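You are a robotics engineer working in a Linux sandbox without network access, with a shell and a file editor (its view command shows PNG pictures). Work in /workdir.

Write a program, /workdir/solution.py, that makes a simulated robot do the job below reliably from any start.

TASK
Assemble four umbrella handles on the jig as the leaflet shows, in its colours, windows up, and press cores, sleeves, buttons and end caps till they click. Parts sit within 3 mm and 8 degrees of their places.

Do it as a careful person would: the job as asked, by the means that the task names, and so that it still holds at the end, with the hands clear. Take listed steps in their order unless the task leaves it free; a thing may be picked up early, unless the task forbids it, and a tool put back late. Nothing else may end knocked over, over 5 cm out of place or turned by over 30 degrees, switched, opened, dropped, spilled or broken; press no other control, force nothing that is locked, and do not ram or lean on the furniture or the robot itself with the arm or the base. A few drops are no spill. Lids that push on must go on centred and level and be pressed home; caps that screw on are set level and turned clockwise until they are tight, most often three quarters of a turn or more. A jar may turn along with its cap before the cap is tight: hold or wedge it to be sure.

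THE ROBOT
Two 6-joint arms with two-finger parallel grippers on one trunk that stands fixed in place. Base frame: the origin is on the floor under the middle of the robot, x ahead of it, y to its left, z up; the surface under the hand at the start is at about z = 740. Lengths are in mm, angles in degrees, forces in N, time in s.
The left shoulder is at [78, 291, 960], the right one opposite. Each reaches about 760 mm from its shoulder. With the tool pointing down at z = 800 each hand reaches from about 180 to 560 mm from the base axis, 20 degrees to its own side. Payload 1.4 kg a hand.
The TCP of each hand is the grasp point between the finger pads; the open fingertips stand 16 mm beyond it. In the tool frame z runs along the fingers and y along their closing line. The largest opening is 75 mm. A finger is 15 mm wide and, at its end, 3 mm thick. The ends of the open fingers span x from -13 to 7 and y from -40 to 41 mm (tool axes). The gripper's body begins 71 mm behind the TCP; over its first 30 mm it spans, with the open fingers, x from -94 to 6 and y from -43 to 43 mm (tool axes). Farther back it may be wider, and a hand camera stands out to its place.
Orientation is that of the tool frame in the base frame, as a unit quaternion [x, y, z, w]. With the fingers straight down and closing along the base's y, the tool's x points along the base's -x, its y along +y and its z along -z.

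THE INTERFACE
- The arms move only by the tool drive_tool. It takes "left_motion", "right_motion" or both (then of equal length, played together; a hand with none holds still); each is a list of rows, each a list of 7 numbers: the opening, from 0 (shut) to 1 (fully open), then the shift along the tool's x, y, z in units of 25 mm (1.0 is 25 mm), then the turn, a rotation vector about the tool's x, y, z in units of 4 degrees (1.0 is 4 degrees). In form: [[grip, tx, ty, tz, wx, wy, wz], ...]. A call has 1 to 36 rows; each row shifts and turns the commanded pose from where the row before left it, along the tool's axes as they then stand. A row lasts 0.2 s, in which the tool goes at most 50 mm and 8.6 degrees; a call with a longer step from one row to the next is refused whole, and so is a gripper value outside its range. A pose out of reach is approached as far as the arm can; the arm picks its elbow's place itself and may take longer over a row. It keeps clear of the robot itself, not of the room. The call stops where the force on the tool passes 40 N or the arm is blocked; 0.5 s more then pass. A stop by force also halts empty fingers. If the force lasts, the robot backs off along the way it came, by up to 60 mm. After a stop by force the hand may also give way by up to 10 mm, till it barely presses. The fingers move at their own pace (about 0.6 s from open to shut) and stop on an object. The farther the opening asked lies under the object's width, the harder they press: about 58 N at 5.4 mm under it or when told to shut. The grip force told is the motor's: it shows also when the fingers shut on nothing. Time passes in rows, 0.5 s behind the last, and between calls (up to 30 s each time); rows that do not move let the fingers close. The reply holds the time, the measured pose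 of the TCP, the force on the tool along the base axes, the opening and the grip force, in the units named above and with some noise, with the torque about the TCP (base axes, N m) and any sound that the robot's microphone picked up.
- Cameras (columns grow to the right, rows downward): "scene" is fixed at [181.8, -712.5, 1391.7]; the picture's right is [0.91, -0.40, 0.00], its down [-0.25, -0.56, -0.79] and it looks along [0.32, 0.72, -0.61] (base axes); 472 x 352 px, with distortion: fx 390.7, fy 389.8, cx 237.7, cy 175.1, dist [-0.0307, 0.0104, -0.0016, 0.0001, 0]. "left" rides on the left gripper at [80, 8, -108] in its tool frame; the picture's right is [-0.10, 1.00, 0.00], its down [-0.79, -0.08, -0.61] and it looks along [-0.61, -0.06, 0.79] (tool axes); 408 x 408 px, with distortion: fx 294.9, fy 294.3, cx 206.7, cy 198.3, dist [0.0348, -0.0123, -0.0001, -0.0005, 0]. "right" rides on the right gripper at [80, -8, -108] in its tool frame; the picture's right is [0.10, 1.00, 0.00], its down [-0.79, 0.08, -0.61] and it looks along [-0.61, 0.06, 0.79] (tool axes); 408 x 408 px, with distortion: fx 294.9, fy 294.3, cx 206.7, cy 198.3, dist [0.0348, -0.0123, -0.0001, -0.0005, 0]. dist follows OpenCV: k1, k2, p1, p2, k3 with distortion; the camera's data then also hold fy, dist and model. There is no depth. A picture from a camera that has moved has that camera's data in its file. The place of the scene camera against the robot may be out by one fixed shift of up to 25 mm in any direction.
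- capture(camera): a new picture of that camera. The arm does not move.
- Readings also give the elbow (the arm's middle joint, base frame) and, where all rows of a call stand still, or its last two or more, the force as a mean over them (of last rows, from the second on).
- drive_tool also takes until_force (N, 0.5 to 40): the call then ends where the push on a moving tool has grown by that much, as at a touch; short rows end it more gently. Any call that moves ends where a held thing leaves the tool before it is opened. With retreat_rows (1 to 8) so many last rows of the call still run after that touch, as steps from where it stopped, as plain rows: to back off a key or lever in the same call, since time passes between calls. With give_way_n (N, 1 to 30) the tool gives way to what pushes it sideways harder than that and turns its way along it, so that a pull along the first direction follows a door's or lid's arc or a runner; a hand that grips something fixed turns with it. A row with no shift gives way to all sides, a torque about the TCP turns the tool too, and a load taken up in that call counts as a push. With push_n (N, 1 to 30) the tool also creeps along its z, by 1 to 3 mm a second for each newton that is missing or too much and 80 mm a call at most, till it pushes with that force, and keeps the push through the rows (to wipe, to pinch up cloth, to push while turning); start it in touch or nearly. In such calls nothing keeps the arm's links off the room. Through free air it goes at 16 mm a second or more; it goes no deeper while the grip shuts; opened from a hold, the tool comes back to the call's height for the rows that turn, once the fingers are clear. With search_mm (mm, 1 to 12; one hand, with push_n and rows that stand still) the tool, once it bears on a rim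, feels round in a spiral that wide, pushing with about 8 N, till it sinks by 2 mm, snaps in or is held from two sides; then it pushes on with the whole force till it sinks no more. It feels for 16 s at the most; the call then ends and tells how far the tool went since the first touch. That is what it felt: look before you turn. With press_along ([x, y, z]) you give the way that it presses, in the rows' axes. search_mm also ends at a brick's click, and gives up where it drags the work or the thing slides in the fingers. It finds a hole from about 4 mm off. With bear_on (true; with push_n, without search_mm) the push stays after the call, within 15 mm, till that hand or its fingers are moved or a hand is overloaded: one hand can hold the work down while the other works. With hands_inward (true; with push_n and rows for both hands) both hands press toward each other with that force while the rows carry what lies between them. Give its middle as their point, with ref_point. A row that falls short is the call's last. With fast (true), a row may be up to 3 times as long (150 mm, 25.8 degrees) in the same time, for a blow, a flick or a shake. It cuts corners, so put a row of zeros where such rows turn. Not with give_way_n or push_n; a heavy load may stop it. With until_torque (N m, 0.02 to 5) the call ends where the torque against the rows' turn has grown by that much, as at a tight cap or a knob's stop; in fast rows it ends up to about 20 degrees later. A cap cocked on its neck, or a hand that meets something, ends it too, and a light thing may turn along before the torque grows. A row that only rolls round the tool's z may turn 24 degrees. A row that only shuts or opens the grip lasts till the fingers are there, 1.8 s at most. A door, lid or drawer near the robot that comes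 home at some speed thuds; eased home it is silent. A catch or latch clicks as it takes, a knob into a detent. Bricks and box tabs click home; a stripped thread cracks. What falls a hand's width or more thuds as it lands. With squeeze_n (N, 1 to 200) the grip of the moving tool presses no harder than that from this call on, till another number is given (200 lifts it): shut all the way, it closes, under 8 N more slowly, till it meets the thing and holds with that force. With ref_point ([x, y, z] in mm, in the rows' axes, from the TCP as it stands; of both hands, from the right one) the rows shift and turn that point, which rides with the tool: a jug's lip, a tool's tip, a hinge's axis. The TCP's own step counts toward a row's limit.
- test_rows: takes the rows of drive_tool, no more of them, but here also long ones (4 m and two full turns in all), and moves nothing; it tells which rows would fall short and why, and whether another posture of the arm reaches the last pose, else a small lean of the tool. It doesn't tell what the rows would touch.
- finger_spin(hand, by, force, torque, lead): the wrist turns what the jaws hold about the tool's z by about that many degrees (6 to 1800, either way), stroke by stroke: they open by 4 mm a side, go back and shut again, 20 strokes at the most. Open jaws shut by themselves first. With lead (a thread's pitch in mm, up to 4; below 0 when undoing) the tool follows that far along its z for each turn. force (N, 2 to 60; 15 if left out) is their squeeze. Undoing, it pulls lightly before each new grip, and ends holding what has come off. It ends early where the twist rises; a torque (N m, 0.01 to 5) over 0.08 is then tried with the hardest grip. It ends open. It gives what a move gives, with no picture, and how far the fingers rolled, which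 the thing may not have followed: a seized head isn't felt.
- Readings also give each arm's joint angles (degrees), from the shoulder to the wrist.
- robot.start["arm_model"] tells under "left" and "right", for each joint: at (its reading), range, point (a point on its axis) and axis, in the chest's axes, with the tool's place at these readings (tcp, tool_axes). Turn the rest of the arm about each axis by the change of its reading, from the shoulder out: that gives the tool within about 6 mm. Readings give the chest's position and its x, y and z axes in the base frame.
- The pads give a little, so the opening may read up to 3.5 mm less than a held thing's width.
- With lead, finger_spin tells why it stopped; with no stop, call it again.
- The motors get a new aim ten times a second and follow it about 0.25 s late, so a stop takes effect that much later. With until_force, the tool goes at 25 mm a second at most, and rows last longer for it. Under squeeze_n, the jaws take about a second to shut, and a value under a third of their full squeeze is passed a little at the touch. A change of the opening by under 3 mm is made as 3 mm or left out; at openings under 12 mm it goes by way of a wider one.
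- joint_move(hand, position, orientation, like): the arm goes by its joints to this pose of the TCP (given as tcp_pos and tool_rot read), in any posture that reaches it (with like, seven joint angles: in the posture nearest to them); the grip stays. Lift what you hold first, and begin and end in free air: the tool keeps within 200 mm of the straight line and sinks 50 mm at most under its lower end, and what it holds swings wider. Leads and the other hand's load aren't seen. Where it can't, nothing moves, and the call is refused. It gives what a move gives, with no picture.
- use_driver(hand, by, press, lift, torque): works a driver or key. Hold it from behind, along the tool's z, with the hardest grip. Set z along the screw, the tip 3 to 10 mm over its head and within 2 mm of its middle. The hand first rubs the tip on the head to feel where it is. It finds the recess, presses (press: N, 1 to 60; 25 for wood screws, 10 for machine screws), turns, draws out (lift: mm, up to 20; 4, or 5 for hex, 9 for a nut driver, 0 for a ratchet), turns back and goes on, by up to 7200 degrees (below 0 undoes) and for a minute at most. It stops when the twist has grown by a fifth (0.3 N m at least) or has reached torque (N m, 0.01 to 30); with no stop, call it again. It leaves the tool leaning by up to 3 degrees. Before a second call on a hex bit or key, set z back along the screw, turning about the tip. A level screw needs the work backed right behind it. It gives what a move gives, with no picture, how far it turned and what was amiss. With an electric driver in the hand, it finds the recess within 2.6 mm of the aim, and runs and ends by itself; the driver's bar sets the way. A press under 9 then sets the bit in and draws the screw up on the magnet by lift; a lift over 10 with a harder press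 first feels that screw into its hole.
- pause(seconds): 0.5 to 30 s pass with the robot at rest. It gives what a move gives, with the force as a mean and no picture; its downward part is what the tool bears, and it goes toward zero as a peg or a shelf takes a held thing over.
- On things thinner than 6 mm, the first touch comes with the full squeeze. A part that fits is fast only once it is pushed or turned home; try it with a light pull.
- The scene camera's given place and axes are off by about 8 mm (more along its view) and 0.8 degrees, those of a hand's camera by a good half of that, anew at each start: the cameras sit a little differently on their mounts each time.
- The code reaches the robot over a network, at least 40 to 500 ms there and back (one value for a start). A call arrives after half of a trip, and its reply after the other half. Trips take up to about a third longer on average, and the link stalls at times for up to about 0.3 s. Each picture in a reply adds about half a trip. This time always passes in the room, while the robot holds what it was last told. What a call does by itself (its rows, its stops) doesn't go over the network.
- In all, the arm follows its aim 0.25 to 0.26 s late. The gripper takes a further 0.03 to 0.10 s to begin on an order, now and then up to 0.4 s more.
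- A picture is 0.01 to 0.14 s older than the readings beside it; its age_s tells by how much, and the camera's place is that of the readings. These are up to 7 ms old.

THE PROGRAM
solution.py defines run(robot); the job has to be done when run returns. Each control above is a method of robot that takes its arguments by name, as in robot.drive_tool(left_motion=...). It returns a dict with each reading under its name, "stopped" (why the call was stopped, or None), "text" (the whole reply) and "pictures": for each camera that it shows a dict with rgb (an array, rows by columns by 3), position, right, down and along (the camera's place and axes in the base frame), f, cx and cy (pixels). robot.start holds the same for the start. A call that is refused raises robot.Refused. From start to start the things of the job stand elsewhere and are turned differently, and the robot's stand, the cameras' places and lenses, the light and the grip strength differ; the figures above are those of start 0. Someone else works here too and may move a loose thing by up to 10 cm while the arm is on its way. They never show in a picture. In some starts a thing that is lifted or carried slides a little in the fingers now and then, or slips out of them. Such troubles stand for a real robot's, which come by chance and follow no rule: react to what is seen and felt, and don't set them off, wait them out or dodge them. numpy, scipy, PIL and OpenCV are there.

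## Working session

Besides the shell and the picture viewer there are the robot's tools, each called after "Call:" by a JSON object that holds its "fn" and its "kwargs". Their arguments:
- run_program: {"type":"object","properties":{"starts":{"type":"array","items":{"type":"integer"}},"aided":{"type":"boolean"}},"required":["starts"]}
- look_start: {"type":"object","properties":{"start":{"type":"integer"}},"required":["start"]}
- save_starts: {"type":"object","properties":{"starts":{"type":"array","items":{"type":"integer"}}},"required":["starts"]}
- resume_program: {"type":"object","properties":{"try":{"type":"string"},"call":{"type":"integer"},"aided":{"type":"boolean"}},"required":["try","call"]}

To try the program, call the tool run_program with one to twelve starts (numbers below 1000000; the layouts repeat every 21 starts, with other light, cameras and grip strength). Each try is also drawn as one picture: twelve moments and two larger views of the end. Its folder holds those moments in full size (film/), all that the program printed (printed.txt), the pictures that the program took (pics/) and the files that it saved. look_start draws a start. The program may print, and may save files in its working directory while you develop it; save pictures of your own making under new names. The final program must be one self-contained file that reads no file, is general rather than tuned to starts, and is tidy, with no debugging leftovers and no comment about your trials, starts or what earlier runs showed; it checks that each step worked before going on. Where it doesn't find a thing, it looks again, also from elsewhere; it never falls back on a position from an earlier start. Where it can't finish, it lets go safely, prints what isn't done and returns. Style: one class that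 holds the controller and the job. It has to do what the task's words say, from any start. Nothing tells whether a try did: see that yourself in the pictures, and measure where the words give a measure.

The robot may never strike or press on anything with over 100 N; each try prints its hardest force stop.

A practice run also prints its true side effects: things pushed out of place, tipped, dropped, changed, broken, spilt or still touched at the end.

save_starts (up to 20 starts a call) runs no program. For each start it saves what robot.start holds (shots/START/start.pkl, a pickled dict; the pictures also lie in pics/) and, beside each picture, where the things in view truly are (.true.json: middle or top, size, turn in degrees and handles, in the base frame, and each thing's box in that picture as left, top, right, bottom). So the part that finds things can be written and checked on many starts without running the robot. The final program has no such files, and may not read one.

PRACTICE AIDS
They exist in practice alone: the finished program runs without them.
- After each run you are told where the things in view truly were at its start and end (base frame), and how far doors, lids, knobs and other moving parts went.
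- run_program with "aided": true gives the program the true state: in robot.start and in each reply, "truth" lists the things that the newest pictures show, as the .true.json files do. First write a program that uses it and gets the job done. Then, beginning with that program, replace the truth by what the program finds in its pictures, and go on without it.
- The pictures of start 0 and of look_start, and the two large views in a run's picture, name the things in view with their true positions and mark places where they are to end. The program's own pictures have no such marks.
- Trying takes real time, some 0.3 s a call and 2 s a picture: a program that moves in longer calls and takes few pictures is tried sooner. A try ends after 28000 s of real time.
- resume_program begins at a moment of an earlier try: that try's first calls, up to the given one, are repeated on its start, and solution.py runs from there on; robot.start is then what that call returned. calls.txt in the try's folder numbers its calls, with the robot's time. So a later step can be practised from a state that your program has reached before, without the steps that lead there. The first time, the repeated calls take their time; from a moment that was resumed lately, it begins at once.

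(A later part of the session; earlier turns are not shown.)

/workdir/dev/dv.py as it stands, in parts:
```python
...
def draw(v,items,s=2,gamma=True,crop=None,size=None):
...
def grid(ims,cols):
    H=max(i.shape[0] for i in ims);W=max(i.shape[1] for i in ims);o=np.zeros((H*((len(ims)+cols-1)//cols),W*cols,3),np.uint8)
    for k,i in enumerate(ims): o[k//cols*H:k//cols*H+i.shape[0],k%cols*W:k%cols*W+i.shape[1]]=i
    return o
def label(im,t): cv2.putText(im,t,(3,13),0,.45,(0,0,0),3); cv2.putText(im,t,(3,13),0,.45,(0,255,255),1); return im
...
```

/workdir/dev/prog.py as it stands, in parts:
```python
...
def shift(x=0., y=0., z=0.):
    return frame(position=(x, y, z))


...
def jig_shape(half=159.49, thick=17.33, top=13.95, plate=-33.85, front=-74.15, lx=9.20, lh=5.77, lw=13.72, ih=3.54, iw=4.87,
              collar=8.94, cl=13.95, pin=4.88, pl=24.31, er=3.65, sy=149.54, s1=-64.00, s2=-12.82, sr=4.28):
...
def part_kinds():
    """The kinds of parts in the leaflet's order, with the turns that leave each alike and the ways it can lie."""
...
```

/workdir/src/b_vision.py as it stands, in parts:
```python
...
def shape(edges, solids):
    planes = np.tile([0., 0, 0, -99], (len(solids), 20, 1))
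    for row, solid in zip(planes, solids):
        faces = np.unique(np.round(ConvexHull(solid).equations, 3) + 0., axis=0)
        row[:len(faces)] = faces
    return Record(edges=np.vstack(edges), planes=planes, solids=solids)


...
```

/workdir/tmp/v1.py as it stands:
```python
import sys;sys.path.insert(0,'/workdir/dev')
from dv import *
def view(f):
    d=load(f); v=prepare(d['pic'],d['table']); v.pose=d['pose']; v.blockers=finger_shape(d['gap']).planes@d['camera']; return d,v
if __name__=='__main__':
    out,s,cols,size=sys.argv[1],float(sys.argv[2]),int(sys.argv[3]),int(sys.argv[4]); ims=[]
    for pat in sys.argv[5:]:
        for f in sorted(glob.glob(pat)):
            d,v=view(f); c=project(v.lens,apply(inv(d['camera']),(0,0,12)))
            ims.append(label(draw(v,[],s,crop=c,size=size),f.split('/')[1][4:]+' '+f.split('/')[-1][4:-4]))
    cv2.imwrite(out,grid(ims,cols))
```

```bash
cd /workdir && cat > dev/sum.sh <<'E'
#!/bin/bash
# dev/sum.sh run pattern starts...
r=$1; pat=$2; shift; shift
for s in "$@"; do echo "#### $s"; grep -E "$pat" /workdir/runs/${r}_start$s/out.txt | sed -e 's/np.float64//; s/array//; s/   slide //; s/  */ /g' | cut -c1-130; done
E
chmod +x dev/sum.sh; dev/sum.sh 021 "^==|entered|press|nudge|  in |after|tip|Error|FAILED|NO PLAN|SLID|MISSED|jig False" 10 13 5 6 16 18 2 4
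```

```text
#### 10
right JIG FAILED False
== core 2 left cost 0.0 [ 2.43 0. 4.29 0. -30. 0. ] [ 355.06 -154.9 767. ] call 54
 entered [0. 0.5]
 press True at [26. -0. 0.] of 26.3 [ 1.69 -0.61 0.75]
 in True -0.5 (-0.1 0.5) r[0.1 0.3 0.2] [([483.0, 30.0, 782.0], 92.0, 90)]
 after [([483.0, 30.0, 782.0], 90.0, 90)]
== catch 2 left cost 0.0 [ -1.33 0. 16.01 0. -15. 0. ] [360.06 2.1 753. ] call 97
 nudge (2.2, 1.3) 21.6 (0.9 -0.9) r[-0.1 -1.3 -0. ]
 entered [-0.5 0.25]
 in True 10.6 (-0.8 -0.6) r[-0.1 -0.2 -0.3] [([494.0, 30.0, 795.0], 180.0, 1)]
 after [([494.0, 30.0, 786.0], 180.0, 0)]
== sleeve 2 left cost 0.1 [-8.26 0. 6.59 0. -6. 0. ] [308.06 274.1 770. ] call 130
 nudge (2.2, 1.3) 29.5 (-2.8 -1.6) r[ 1.3 -0.4 -0.2]
 entered [0. 1.]
 nudge ((2.5), np.float64(1.5)) 18.0 (0.6 0.1) r[ 0.6 1.3 -0.1]
 nudge ((3.0), np.float64(3.0)) 17.9 (-0.2 0.8) r[0.7 1.8 0. ]
 nudge ((3.5), np.float64(4.5)) 17.8 (0.2 -0.5) r[0.3 1.3 0.5]
 nudge ((4.0), np.float64(6.0)) 17.7 (-0.0 -0.3) r[0.1 1.5 0.9]
 press False at [32.37 12.51 3.35] of 23.7 [ 6.52 1.16 -0.45]
 in False 10.8 (1.7 0.8) r[ 0.3 -0. 1.1] [([456.0, 30.0, 782.0], -160.0, 91)]
 after [([456.0, 30.0, 778.0], -168.0, 97)]
#### 13
== core 2 right cost 1.1 [ 4.07 0. 6.11 0. -12. 0. ] [ 302.11 -176.1 767. ] call 54
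 entered [0. 0.5]
 press True at [26. 0. -0.] of 26.0 [ 2.12 -0.49 -0.27]
 in True -0.8 (-0.8 0.8) r[-0.4 0. 0.1] [([433.0, 30.0, 782.0], 87.0, 90)]
 after [([433.0, 30.0, 782.0], 90.0, 90)]
== catch 2 left cost 0.0 [ -0.76 0. 15.8 0. -10. 0. ] [276.11 135.73 753. ] call 99
 entered [0. 0.]
 in True 12.9 (-0.8 0.7) r[-0.4 -0.3 0. ] [([443.0, 31.0, 799.0], -1.0, 1)]
 after [([444.0, 30.0, 786.0], 1.0, 1)]
== sleeve 2 left cost 0.6 [-7.55 0. 7. 0. -0. 0. ] [269.11 414.73 770. ] call 131
 entered [0. 1.]
 nudge (2.5, 1.5) 17.9 (0.3 0.3) r[-0.3 0.1 0.3]
 nudge ((2.5), np.float64(1.5)) 18.0 (1.0 0.2) r[ 0.6 1.4 -0.2]
 nudge ((3.0), np.float64(3.0)) 17.9 (0.5 0.1) r[0.4 1.5 0.4]
 nudge ((3.5), np.float64(4.5)) 17.9 (0.5 -0.1) r[0.2 1.7 0.4]
 nudge ((4.0), np.float64(6.0)) 17.6 (0.7 -0.1) r[0.1 2. 0.9]
 press False at [26.6 2.57 0.69] of 24.7 [ 0.44 -0.1 -0.38]
 in False 17.3 (1.2 0.2) r[0.2 1.9 1.5] [([400.0, 29.0, 783.0], -3.0, 89)]
 after [([399.0, 29.0, 775.0], 175.0, 100)]
#### 5
== core 2 right cost 0.0 [ 2.43 0. 4.29 0. -30. 0. ] [ 354.69 -195.61 767. ] call 54
 nudge (2.2, 1.3) 3.2 (-0.2 0.1) r[ 2.2 -0.1 0.4]
 entered [0. 0.5]
 press True at [20. 0. -0.] of 26.1 [ 3.35 -2.63 0.51]
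 in True -0.9 (-1.2 0.3) r[-0.6 0.2 0.6] [([483.0, -20.0, 782.0], 91.0, 90)]
 after [([483.0, -20.0, 782.0], 90.0, 90)]
== catch 2 right cost 0.0 [ -1.33 0. 16.01 0. -15. 0. ] [ 516.69 -520.61 753. ] call 98
 entered [0. 0.]
 in True 10.6 (1.0 1.3) r[ 0.1 -0.5 0.1] [([495.0, -19.0, 797.0], 180.0, 0)]
 after [([493.0, -20.0, 786.0], 180.0, 1)]
== sleeve 2 left cost 0.0 [ -9.54 0. 5.56 0. -18. 0. ] [346.69 310.39 770. ] call 129
 entered [0. 1.]
 nudge (2.5, 1.5) 23.3 (1.0 0.4) r[ 0.2 1.2 -0.3]
 nudge ((2.5), np.float64(1.5)) 23.3 (1.1 0.3) r[ 0.4 1.3 -0.5]
 nudge ((3.0), np.float64(3.0)) 23.2 (0.7 0.3) r[ 0.3 1.6 -0.3]
 nudge ((3.5), np.float64(4.5)) 23.1 (0.6 0.4) r[ 0.3 1.5 -0.2]
 nudge ((4.0), np.float64(6.0)) 22.9 (0.9 0.2) r[0.1 1.7 0. ]
 press False at [31.34 6.27 0. ] of 26.0 [ 2.01 1.57 -3.05]
 in False 20.9 (1.6 -2.0) r[ 1. 0.8 -1.1] [([446.0, -19.0, 780.0], -171.0, 94)]
 after [([446.0, -20.0, 769.0], 180.0, 107)]
#### 6
== core 2 right cost 0.7 [ 4.07 0. 6.11 0. -12. 0. ] [ 316.75 -134.83 767. ] call 56
 entered [0. 0.5]
 press True at [20. 0. 0.] of 26.6 [ 2.22 0.28 -0.05]
 in True -1.0 (-0.5 0.2) r[0.1 0.3 0.1] [([433.0, 30.0, 782.0], 88.0, 90)]
 after [([433.0, 30.0, 782.0], 90.0, 90)]
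== catch 2 left cost 0.0 [ -0.76 0. 15.8 0. -10. 0. ] [351.75 152.17 753. ] call 101
 nudge (2.2, 1.3) 22.1 (0.4 -0.4) r[-0.3 -0.6 -0.4]
 nudge (2.2, 1.3) 22.0 (0.8 -1.3) r[-0.3 -0.4 -0.2]
 entered [-0.75 0. ]
 in True 11.1 (-1.6 -0.6) r[ 0.1 0. -0.2] [([444.0, 31.0, 795.0], 0.0, 1)]
 after [([444.0, 31.0, 786.0], -1.0, 0)]
== sleeve 2 left cost 0.4 [-7.55 0. 7. 0. -0. 0. ] [279.75 469.17 770. ] call 146
 entered [0. 1.]
 press True at [24. -0. -0.] of 24.4 [ 2.01 -0.03 0.04]
 in True -1.1 (-0.1 0.5) r[-0. 0. -0.1] [([418.0, 30.0, 782.0], -105.0, 90)]
 after [([418.0, 30.0, 782.0], -106.0, 90)]
NO PLAN button 2
#### 16
== core 2 right cost 0.6 [ 2.43 -0.74 4.22 9.77 -29.92 -2.62] [ 360.65 -185.74 767. ] call 54
 entered [0. 0.5]
 press True at [27.46 -2.38 -1.37] of 25.3 [ 2.07 -0.77 0.16]
 in True -0.1 (-1.0 0.4) r[-0.2 0.3 -0.2] [([483.0, -20.0, 782.0], -90.0, 90)]
 after [([483.0, -20.0, 782.0], -90.0, 90)]
== catch 2 right cost 0.1 [ -1.33 0. 16.01 0. -15. 0. ] [350.54 38.22 753. ] call 94
 entered [0. 0.]
 in True 11.6 (-0.5 -0.7) r[ 0.1 -0.6 0. ] [([493.0, -20.0, 797.0], 180.0, 0)]
 after [([493.0, -21.0, 786.0], 180.0, 0)]
== sleeve 2 left cost 0.0 [ -9.54 0. 5.56 0. -18. 0. ] [338.54 281.22 770. ] call 122
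 entered [0. 1.]
 press True at [14. 0. 0.] of 25.4 [1.98 0.84 0.01]
 in True -0.9 (0.6 1.8) r[ 0.1 -0.1 0.1] [([468.0, -20.0, 782.0], -166.0, 90)]
 after [([468.0, -20.0, 782.0], 167.0, 90)]
== button 2 right cost 0.2 [ -1.86 0. 16.79 0. -20. 0. ] [ 505.54 -427.78 744. ] call 161
 nudge (2.2, 1.3) 1.7 (1.4 2.8) r[ 0.6 -0.3 0.2]
 nudge (2.2, 1.3) 1.7 (1.6 3.0) r[ 0.9 -0.7 -0.4]
 nudge (2.2, 1.3) 1.8 (1.6 1.8) r[ 0.8 -0.8 -0.3]
 nudge (2.2, 1.3) 1.6 (2.4 1.6) r[ 0.8 -0.1 -0.1]
 nudge (2.2, 1.3) 4.6 (-1.7 -0.9) r[-0.4 -0.3 -0. ]
 nudge (2.2, 1.3) 4.5 (-0.6 0.7) r[-0. -0.5 0.2]
 entered [-0.75 0.5 ]
 press True at [14. 0. 0.] of 35.0 [-1.73 1.23 -1.85]
 in True -1.5 (-1.3 1.3) r[ 0.1 -1.8 -0.3] [([493.0, -20.0, 803.0], 179.0, 3)]
 after [([494.0, -20.0, 803.0], 179.0, 2)]
NO PLAN cap 2
#### 18
 jig False Q 0.20 [ 0. -0. 0. -0. 0. -0.]
right JIG FAILED True
== core 2 left cost 0.0 [ 2.43 0. 4.29 0. -30. 0. ] [ 353.42 -144.07 767. ] call 56
 nudge (2.2, 1.3) 3.3 (1.0 0.8) r[-1.1 -0.3 -0.1]
 entered [0. 0.5]
 press True at [18. -0. -0.] of 25.4 [ 2.01 -0.56 0.27]
 in True -0.2 (0.9 0.8) r[-0.4 0.7 0.4] [([483.0, 30.0, 782.0], 90.0, 90)]
 after [([483.0, 30.0, 782.0], 90.0, 90)]
== catch 2 left cost 0.0 [ -1.33 0. 16.01 0. -15. 0. ] [373.42 1.93 753. ] call 99
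 entered [0. 0.]
 in True 9.9 (0.6 0.7) r[-0.2 -0.1 0.1] [([495.0, 29.0, 796.0], 180.0, 0), ([504.0, 7.0, 754.0], 115.0, 77)]
 after [([495.0, 30.0, 786.0], 180.0, 1), ([504.0, 7.0, 754.0], 115.0, 77)]
== sleeve 2 left cost 0.1 [ -8.93 0. 6.11 0. -12. 0. ] [317.42 411.93 770. ] call 127
 entered [0. 1.]
 nudge (2.5, 1.5) 25.9 (1.3 1.5) r[-0. 1.6 -0.1]
 nudge ((3.0), np.float64(3.0)) 18.2 (0.1 2.2) r[-0.6 0.2 0.2]
 press True at [16. 0. -0.] of 23.7 [ 2.25 0.13 -0.04]
 in True -0.6 (0.4 1.2) r[-0.1 0.2 0. ] [([468.0, 30.0, 782.0], 177.0, 90)]
 after [([468.0, 30.0, 782.0], -126.0, 90)]
== button 2 right cost 0.2 [ -1.86 0. 16.79 0. -20. 0. ] [ 571.42 -371.07 744. ] call 175
 grip gap 10.2 Q 0.55 [-12.08 -0.75 1.11 -0.62 -4.03 3.25] SLID
 jig False Q 0.33 [-0. 0. 0. 0. 0. -0.]
 jig False Q 0.31 [-0. 0. -0. 0. 0. 0.]
 nudge (2.2, 1.3) 9.6 (1.6 3.1) r[ 1.5 -0.2 0.2]
 nudge (2.2, 1.3) 9.1 (0.6 2.1) r[ 0.3 -1. 0.9]
 nudge (2.2, 1.3) 7.0 (-2.6 0.6) r[ 0. -0.1 0.4]
 grip gap 10.2 Q 0.52 [-3.13 -2.07 5.91 -2.07 2.23 -0.69] SLID
 jig False Q 0.25 [ 0. 0. 0. -0. -0. -0.]
 nudge (2.2, 1.3) 13.7 (4.2 7.1) r[-0.4 -0.2 0.6]
 nudge (2.2, 1.3) 13.5 (1.1 6.9) r[ 0.8 -1.2 0.3]
 nudge (2.2, 1.3) 13.5 (1.0 7.0) r[ 0.7 -1.3 0.4]
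 grip gap 10.2 Q 0.47 [-4.47 -6. -0.46 -0.15 11.37 1.85] SLID
 nudge (2.2, 1.3) 3.9 (5.7 6.6) r[-1.3 4.8 -0.1]
 nudge (2.2, 1.3) 2.1 (0.1 -0.8) r[-1.5 -0.6 0.9]
 nudge (2.2, 1.3) 2.4 (0.1 1.9) r[-0.2 -0.2 0.9]
 grip gap 10.2 Q 0.53 [-4.3 -0.94 0.02 -1.46 7.39 -0.9 ] SLID
 nudge (2.2, 1.3) 2.2 (0.1 1.3) r[-3.1 4.3 -0.6]
 entered [ 1. -0.25]
 press False at [20. -0. 0.] of 35.0 [-5.58 -1.94 -3.63]
 in False -3.7 (-7.2 -1.8) r[-1.4 1.1 0.7] [([519.0, 36.0, 798.0], -4.0, 28)]
 after [([519.0, 36.0, 798.0], -3.0, 29)]
 tip [-0.21 0.35 2.33]
 press False at [ 6. -0. 0.] of 35.0 [-9.38 -6.26 -7.97]
 tip [-9.59 -5.91 -5.64]
 after [([519.0, 36.0, 798.0], -3.0, 29)]
NO PLAN cap 2
#### 2
== core 2 left cost 0.0 [ 2.43 0. 4.29 0. -30. 0. ] [ 354.21 -100.9 767. ] call 54
 nudge (2.2, 1.3) 6.5 (0.6 0.1) r[ 0.3 -0.5 0.1]
 entered [-0.25 1. ]
 nudge (2.5, 1.5) 2.5 (0.7 -0.2) r[ 0.4 1. -0.3]
 press True at [20. 0. 0.] of 25.3 [ 1.19 -0.66 0.25]
 in True 1.2 (-1.0 0.3) r[ 0.3 0.7 -0.4] [([483.0, 80.0, 782.0], 91.0, 90)]
 after [([483.0, 80.0, 782.0], 90.0, 90)]
== catch 2 left cost 0.0 [ -0.76 0. 15.8 0. -10. 0. ] [322.21 141.1 753. ] call 104
 entered [0. 0.]
 in True 11.2 (-1.2 0.6) r[-0.2 0.2 -0.1] [([493.0, 81.0, 796.0], 180.0, 0)]
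 after [([494.0, 80.0, 786.0], -179.0, 1)]
== sleeve 2 left cost 0.0 [ -8.93 0. 6.11 0. -12. 0. ] [356.21 419.1 770. ] call 134
 nudge (2.2, 1.3) 25.6 (1.0 1.7) r[ 1.1 -0.6 0.4]
 entered [0. 1.]
 press True at [18. 0. 0.] of 22.7 [ 1.9 0.1 -0.09]
 in True -0.0 (-0.7 1.2) r[-0. 0.2 0. ] [([468.0, 80.0, 782.0], 174.0, 90)]
 after [([468.0, 80.0, 782.0], 127.0, 90)]
== button 2 left cost 0.0 [ -0.76 0. 16.5 0. -10. 0. ] [310.21 -49.9 744. ] call 176
 grip gap 10.4 Q 0.57 [-0.68 0.69 0.54 -1.21 -2.95 0.14] SLID
 grip gap 10.4 Q 0.55 [ 2.62 -1.05 -3.19 0.44 -0.77 -0.56] SLID
 nudge (2.2, 1.3) 0.4 (-2.0 -0.0) r[ 0.8 0.4 -0.5]
 entered [0. 0.]
 press False at [34. -0. -0.] of 35.0 [ 2.32 2.58 -3.53]
 in False -2.6 (0.9 1.9) r[ 0.8 0.1 -0.3] [([490.0, 81.0, 805.0], 0.0, 16)]
 after [([490.0, 81.0, 805.0], -4.0, 17)]
 tip [ 1.78 -1.28 5.02]
 press False at [35. 0. 0.] of 35.0 [ 0.57 -0.72 -0.34]
 tip [ 2.35 -2. 4.68]
 after [([492.0, 81.0, 805.0], -5.0, 15)]
== cap 2 left cost 0.0 [ -7.07 0. 4.29 0. -30. 0. ] [560.21 447.1 770. ] call 252
 entered [0. 0.75]
 press True at [24. -0. -0.] of 26.5 [ 1.98 0.03 -0.06]
 in True 0.1 (-0.2 0.5) r[-1.3 1. -0.2] []
 after []
#### 4
right JIG FAILED False
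== core 2 right cost 0.7 [ 4.07 0. 6.11 0. -12. 0. ] [ 312.84 -156.8 767. ] call 54
 entered [0. 0.5]
 press True at [20. 0. 0.] of 23.5 [ 2.1 -0.7 -0.7]
 in True -1.4 (-0.7 -0.6) r[-0.2 0. 0.1] [([483.0, -20.0, 782.0], 88.0, 90)]
 after [([483.0, -20.0, 782.0], 90.0, 90)]
== catch 2 right cost 0.1 [ -1.33 0. 16.01 0. -15. 0. ] [ 546.82 -166.23 753. ] call 99
 entered [0. 0.]
 in True 9.9 (-0.3 -0.1) r[0. 0.1 0.2] [([493.0, -21.0, 797.0], 180.0, 1)]
 after [([494.0, -20.0, 786.0], -180.0, 1)]
== sleeve 2 left cost 0.0 [ -9.54 0. 5.56 0. -18. 0. ] [342.82 266.77 770. ] call 129
 nudge (2.2, 1.3) 26.0 (-0.4 1.9) r[-1. 0.9 0.1]
 entered [0. 1.]
 press True at [25.33 0. -0. ] of 25.3 [ 1.65 0.61 -0.04]
 in True -0.9 (0.0 2.1) r[0.3 0.1 0.2] [([468.0, -20.0, 782.0], -40.0, 90)]
 after [([468.0, -20.0, 782.0], -105.0, 90)]
== button 2 right cost 0.2 [ -1.86 0. 16.79 0. -20. 0. ] [ 458.82 -265.23 754. ] call 182
 grip gap 0.0 Q 0.28 [4.53 5.92 3.57 3.02 0.87 0.28] SLID
MISSED 0.0
NO PLAN button 2
```

```bash
cd /workdir && cat > tmp/v8.py <<'E'
from v1 import *
K=part_kinds(); ims=[]
for s in (16,18,2):
    F=sorted(glob.glob(f'runs/021_start{s}/cap_*_button.pkl')); F=[f for f in F if 'loc' in f][1:3]+[f for f in F if 'grip' in f][:4]+[f for f in F if 'after' in f][:1]
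    for f in F:
        d,v=view(f); T=inv(v.pose)@d['thing'] if 'loc' in f else inv(d['camera'])@d['grip']
        if 'after' in f: T=inv(v.pose)@d['jig']@shift(-29.85,-40,21)
        ims.append(label(draw(v,[(T,K['button'].shape)],s=2.6,size=215,gamma=True),f.split('/')[-1][4:-11]))
cv2.imwrite('tmp/a.png',grid(ims,7))
E
python tmp/v8.py
```

```text
(no output)
```

View /workdir/tmp/a.png

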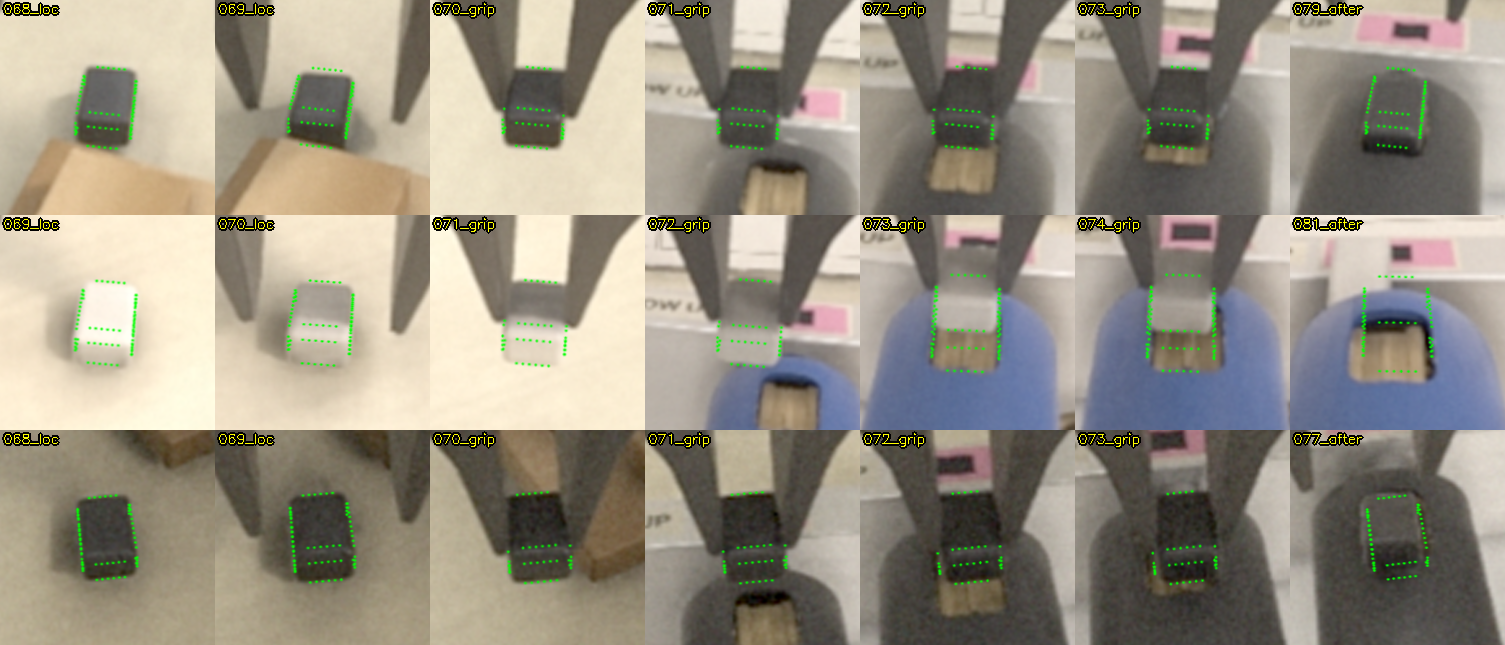

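```bash
cd /workdir && cat > tmp/v8.py <<'E'
from v1 import *
K=part_kinds(); ims=[]; J=jig_shape()
for s in (6,16,18):
    F=sorted(glob.glob(f'runs/021_start{s}/cap_*_sleeve.pkl')); F=[f for f in F if 'grip' in f][-1:]+[f for f in F if 'after' in f][:1]
    for f in F:
        d,v=view(f); Jp=inv(v.pose)@d['jig']; T=inv(d['camera'])@d['grip']
        if 'after' in f: T=Jp@shift(-55.6,-40,0)
        b=K['sleeve'].shape.planes@inv(T)
        ims.append(label(draw(v,[(T,K['sleeve'].shape),(Jp,J,(0,0,255),b),(Jp@shift(-41.8,-40,0),K['core'].shape,(255,255,0),b)],s=2.2,size=500,gamma=True),f.split('/')[-1][4:-11]))
cv2.imwrite('tmp/a.png',grid(ims[::2]+ims[1::2],3))
E
python tmp/v8.py
```

```text
(no output)
```

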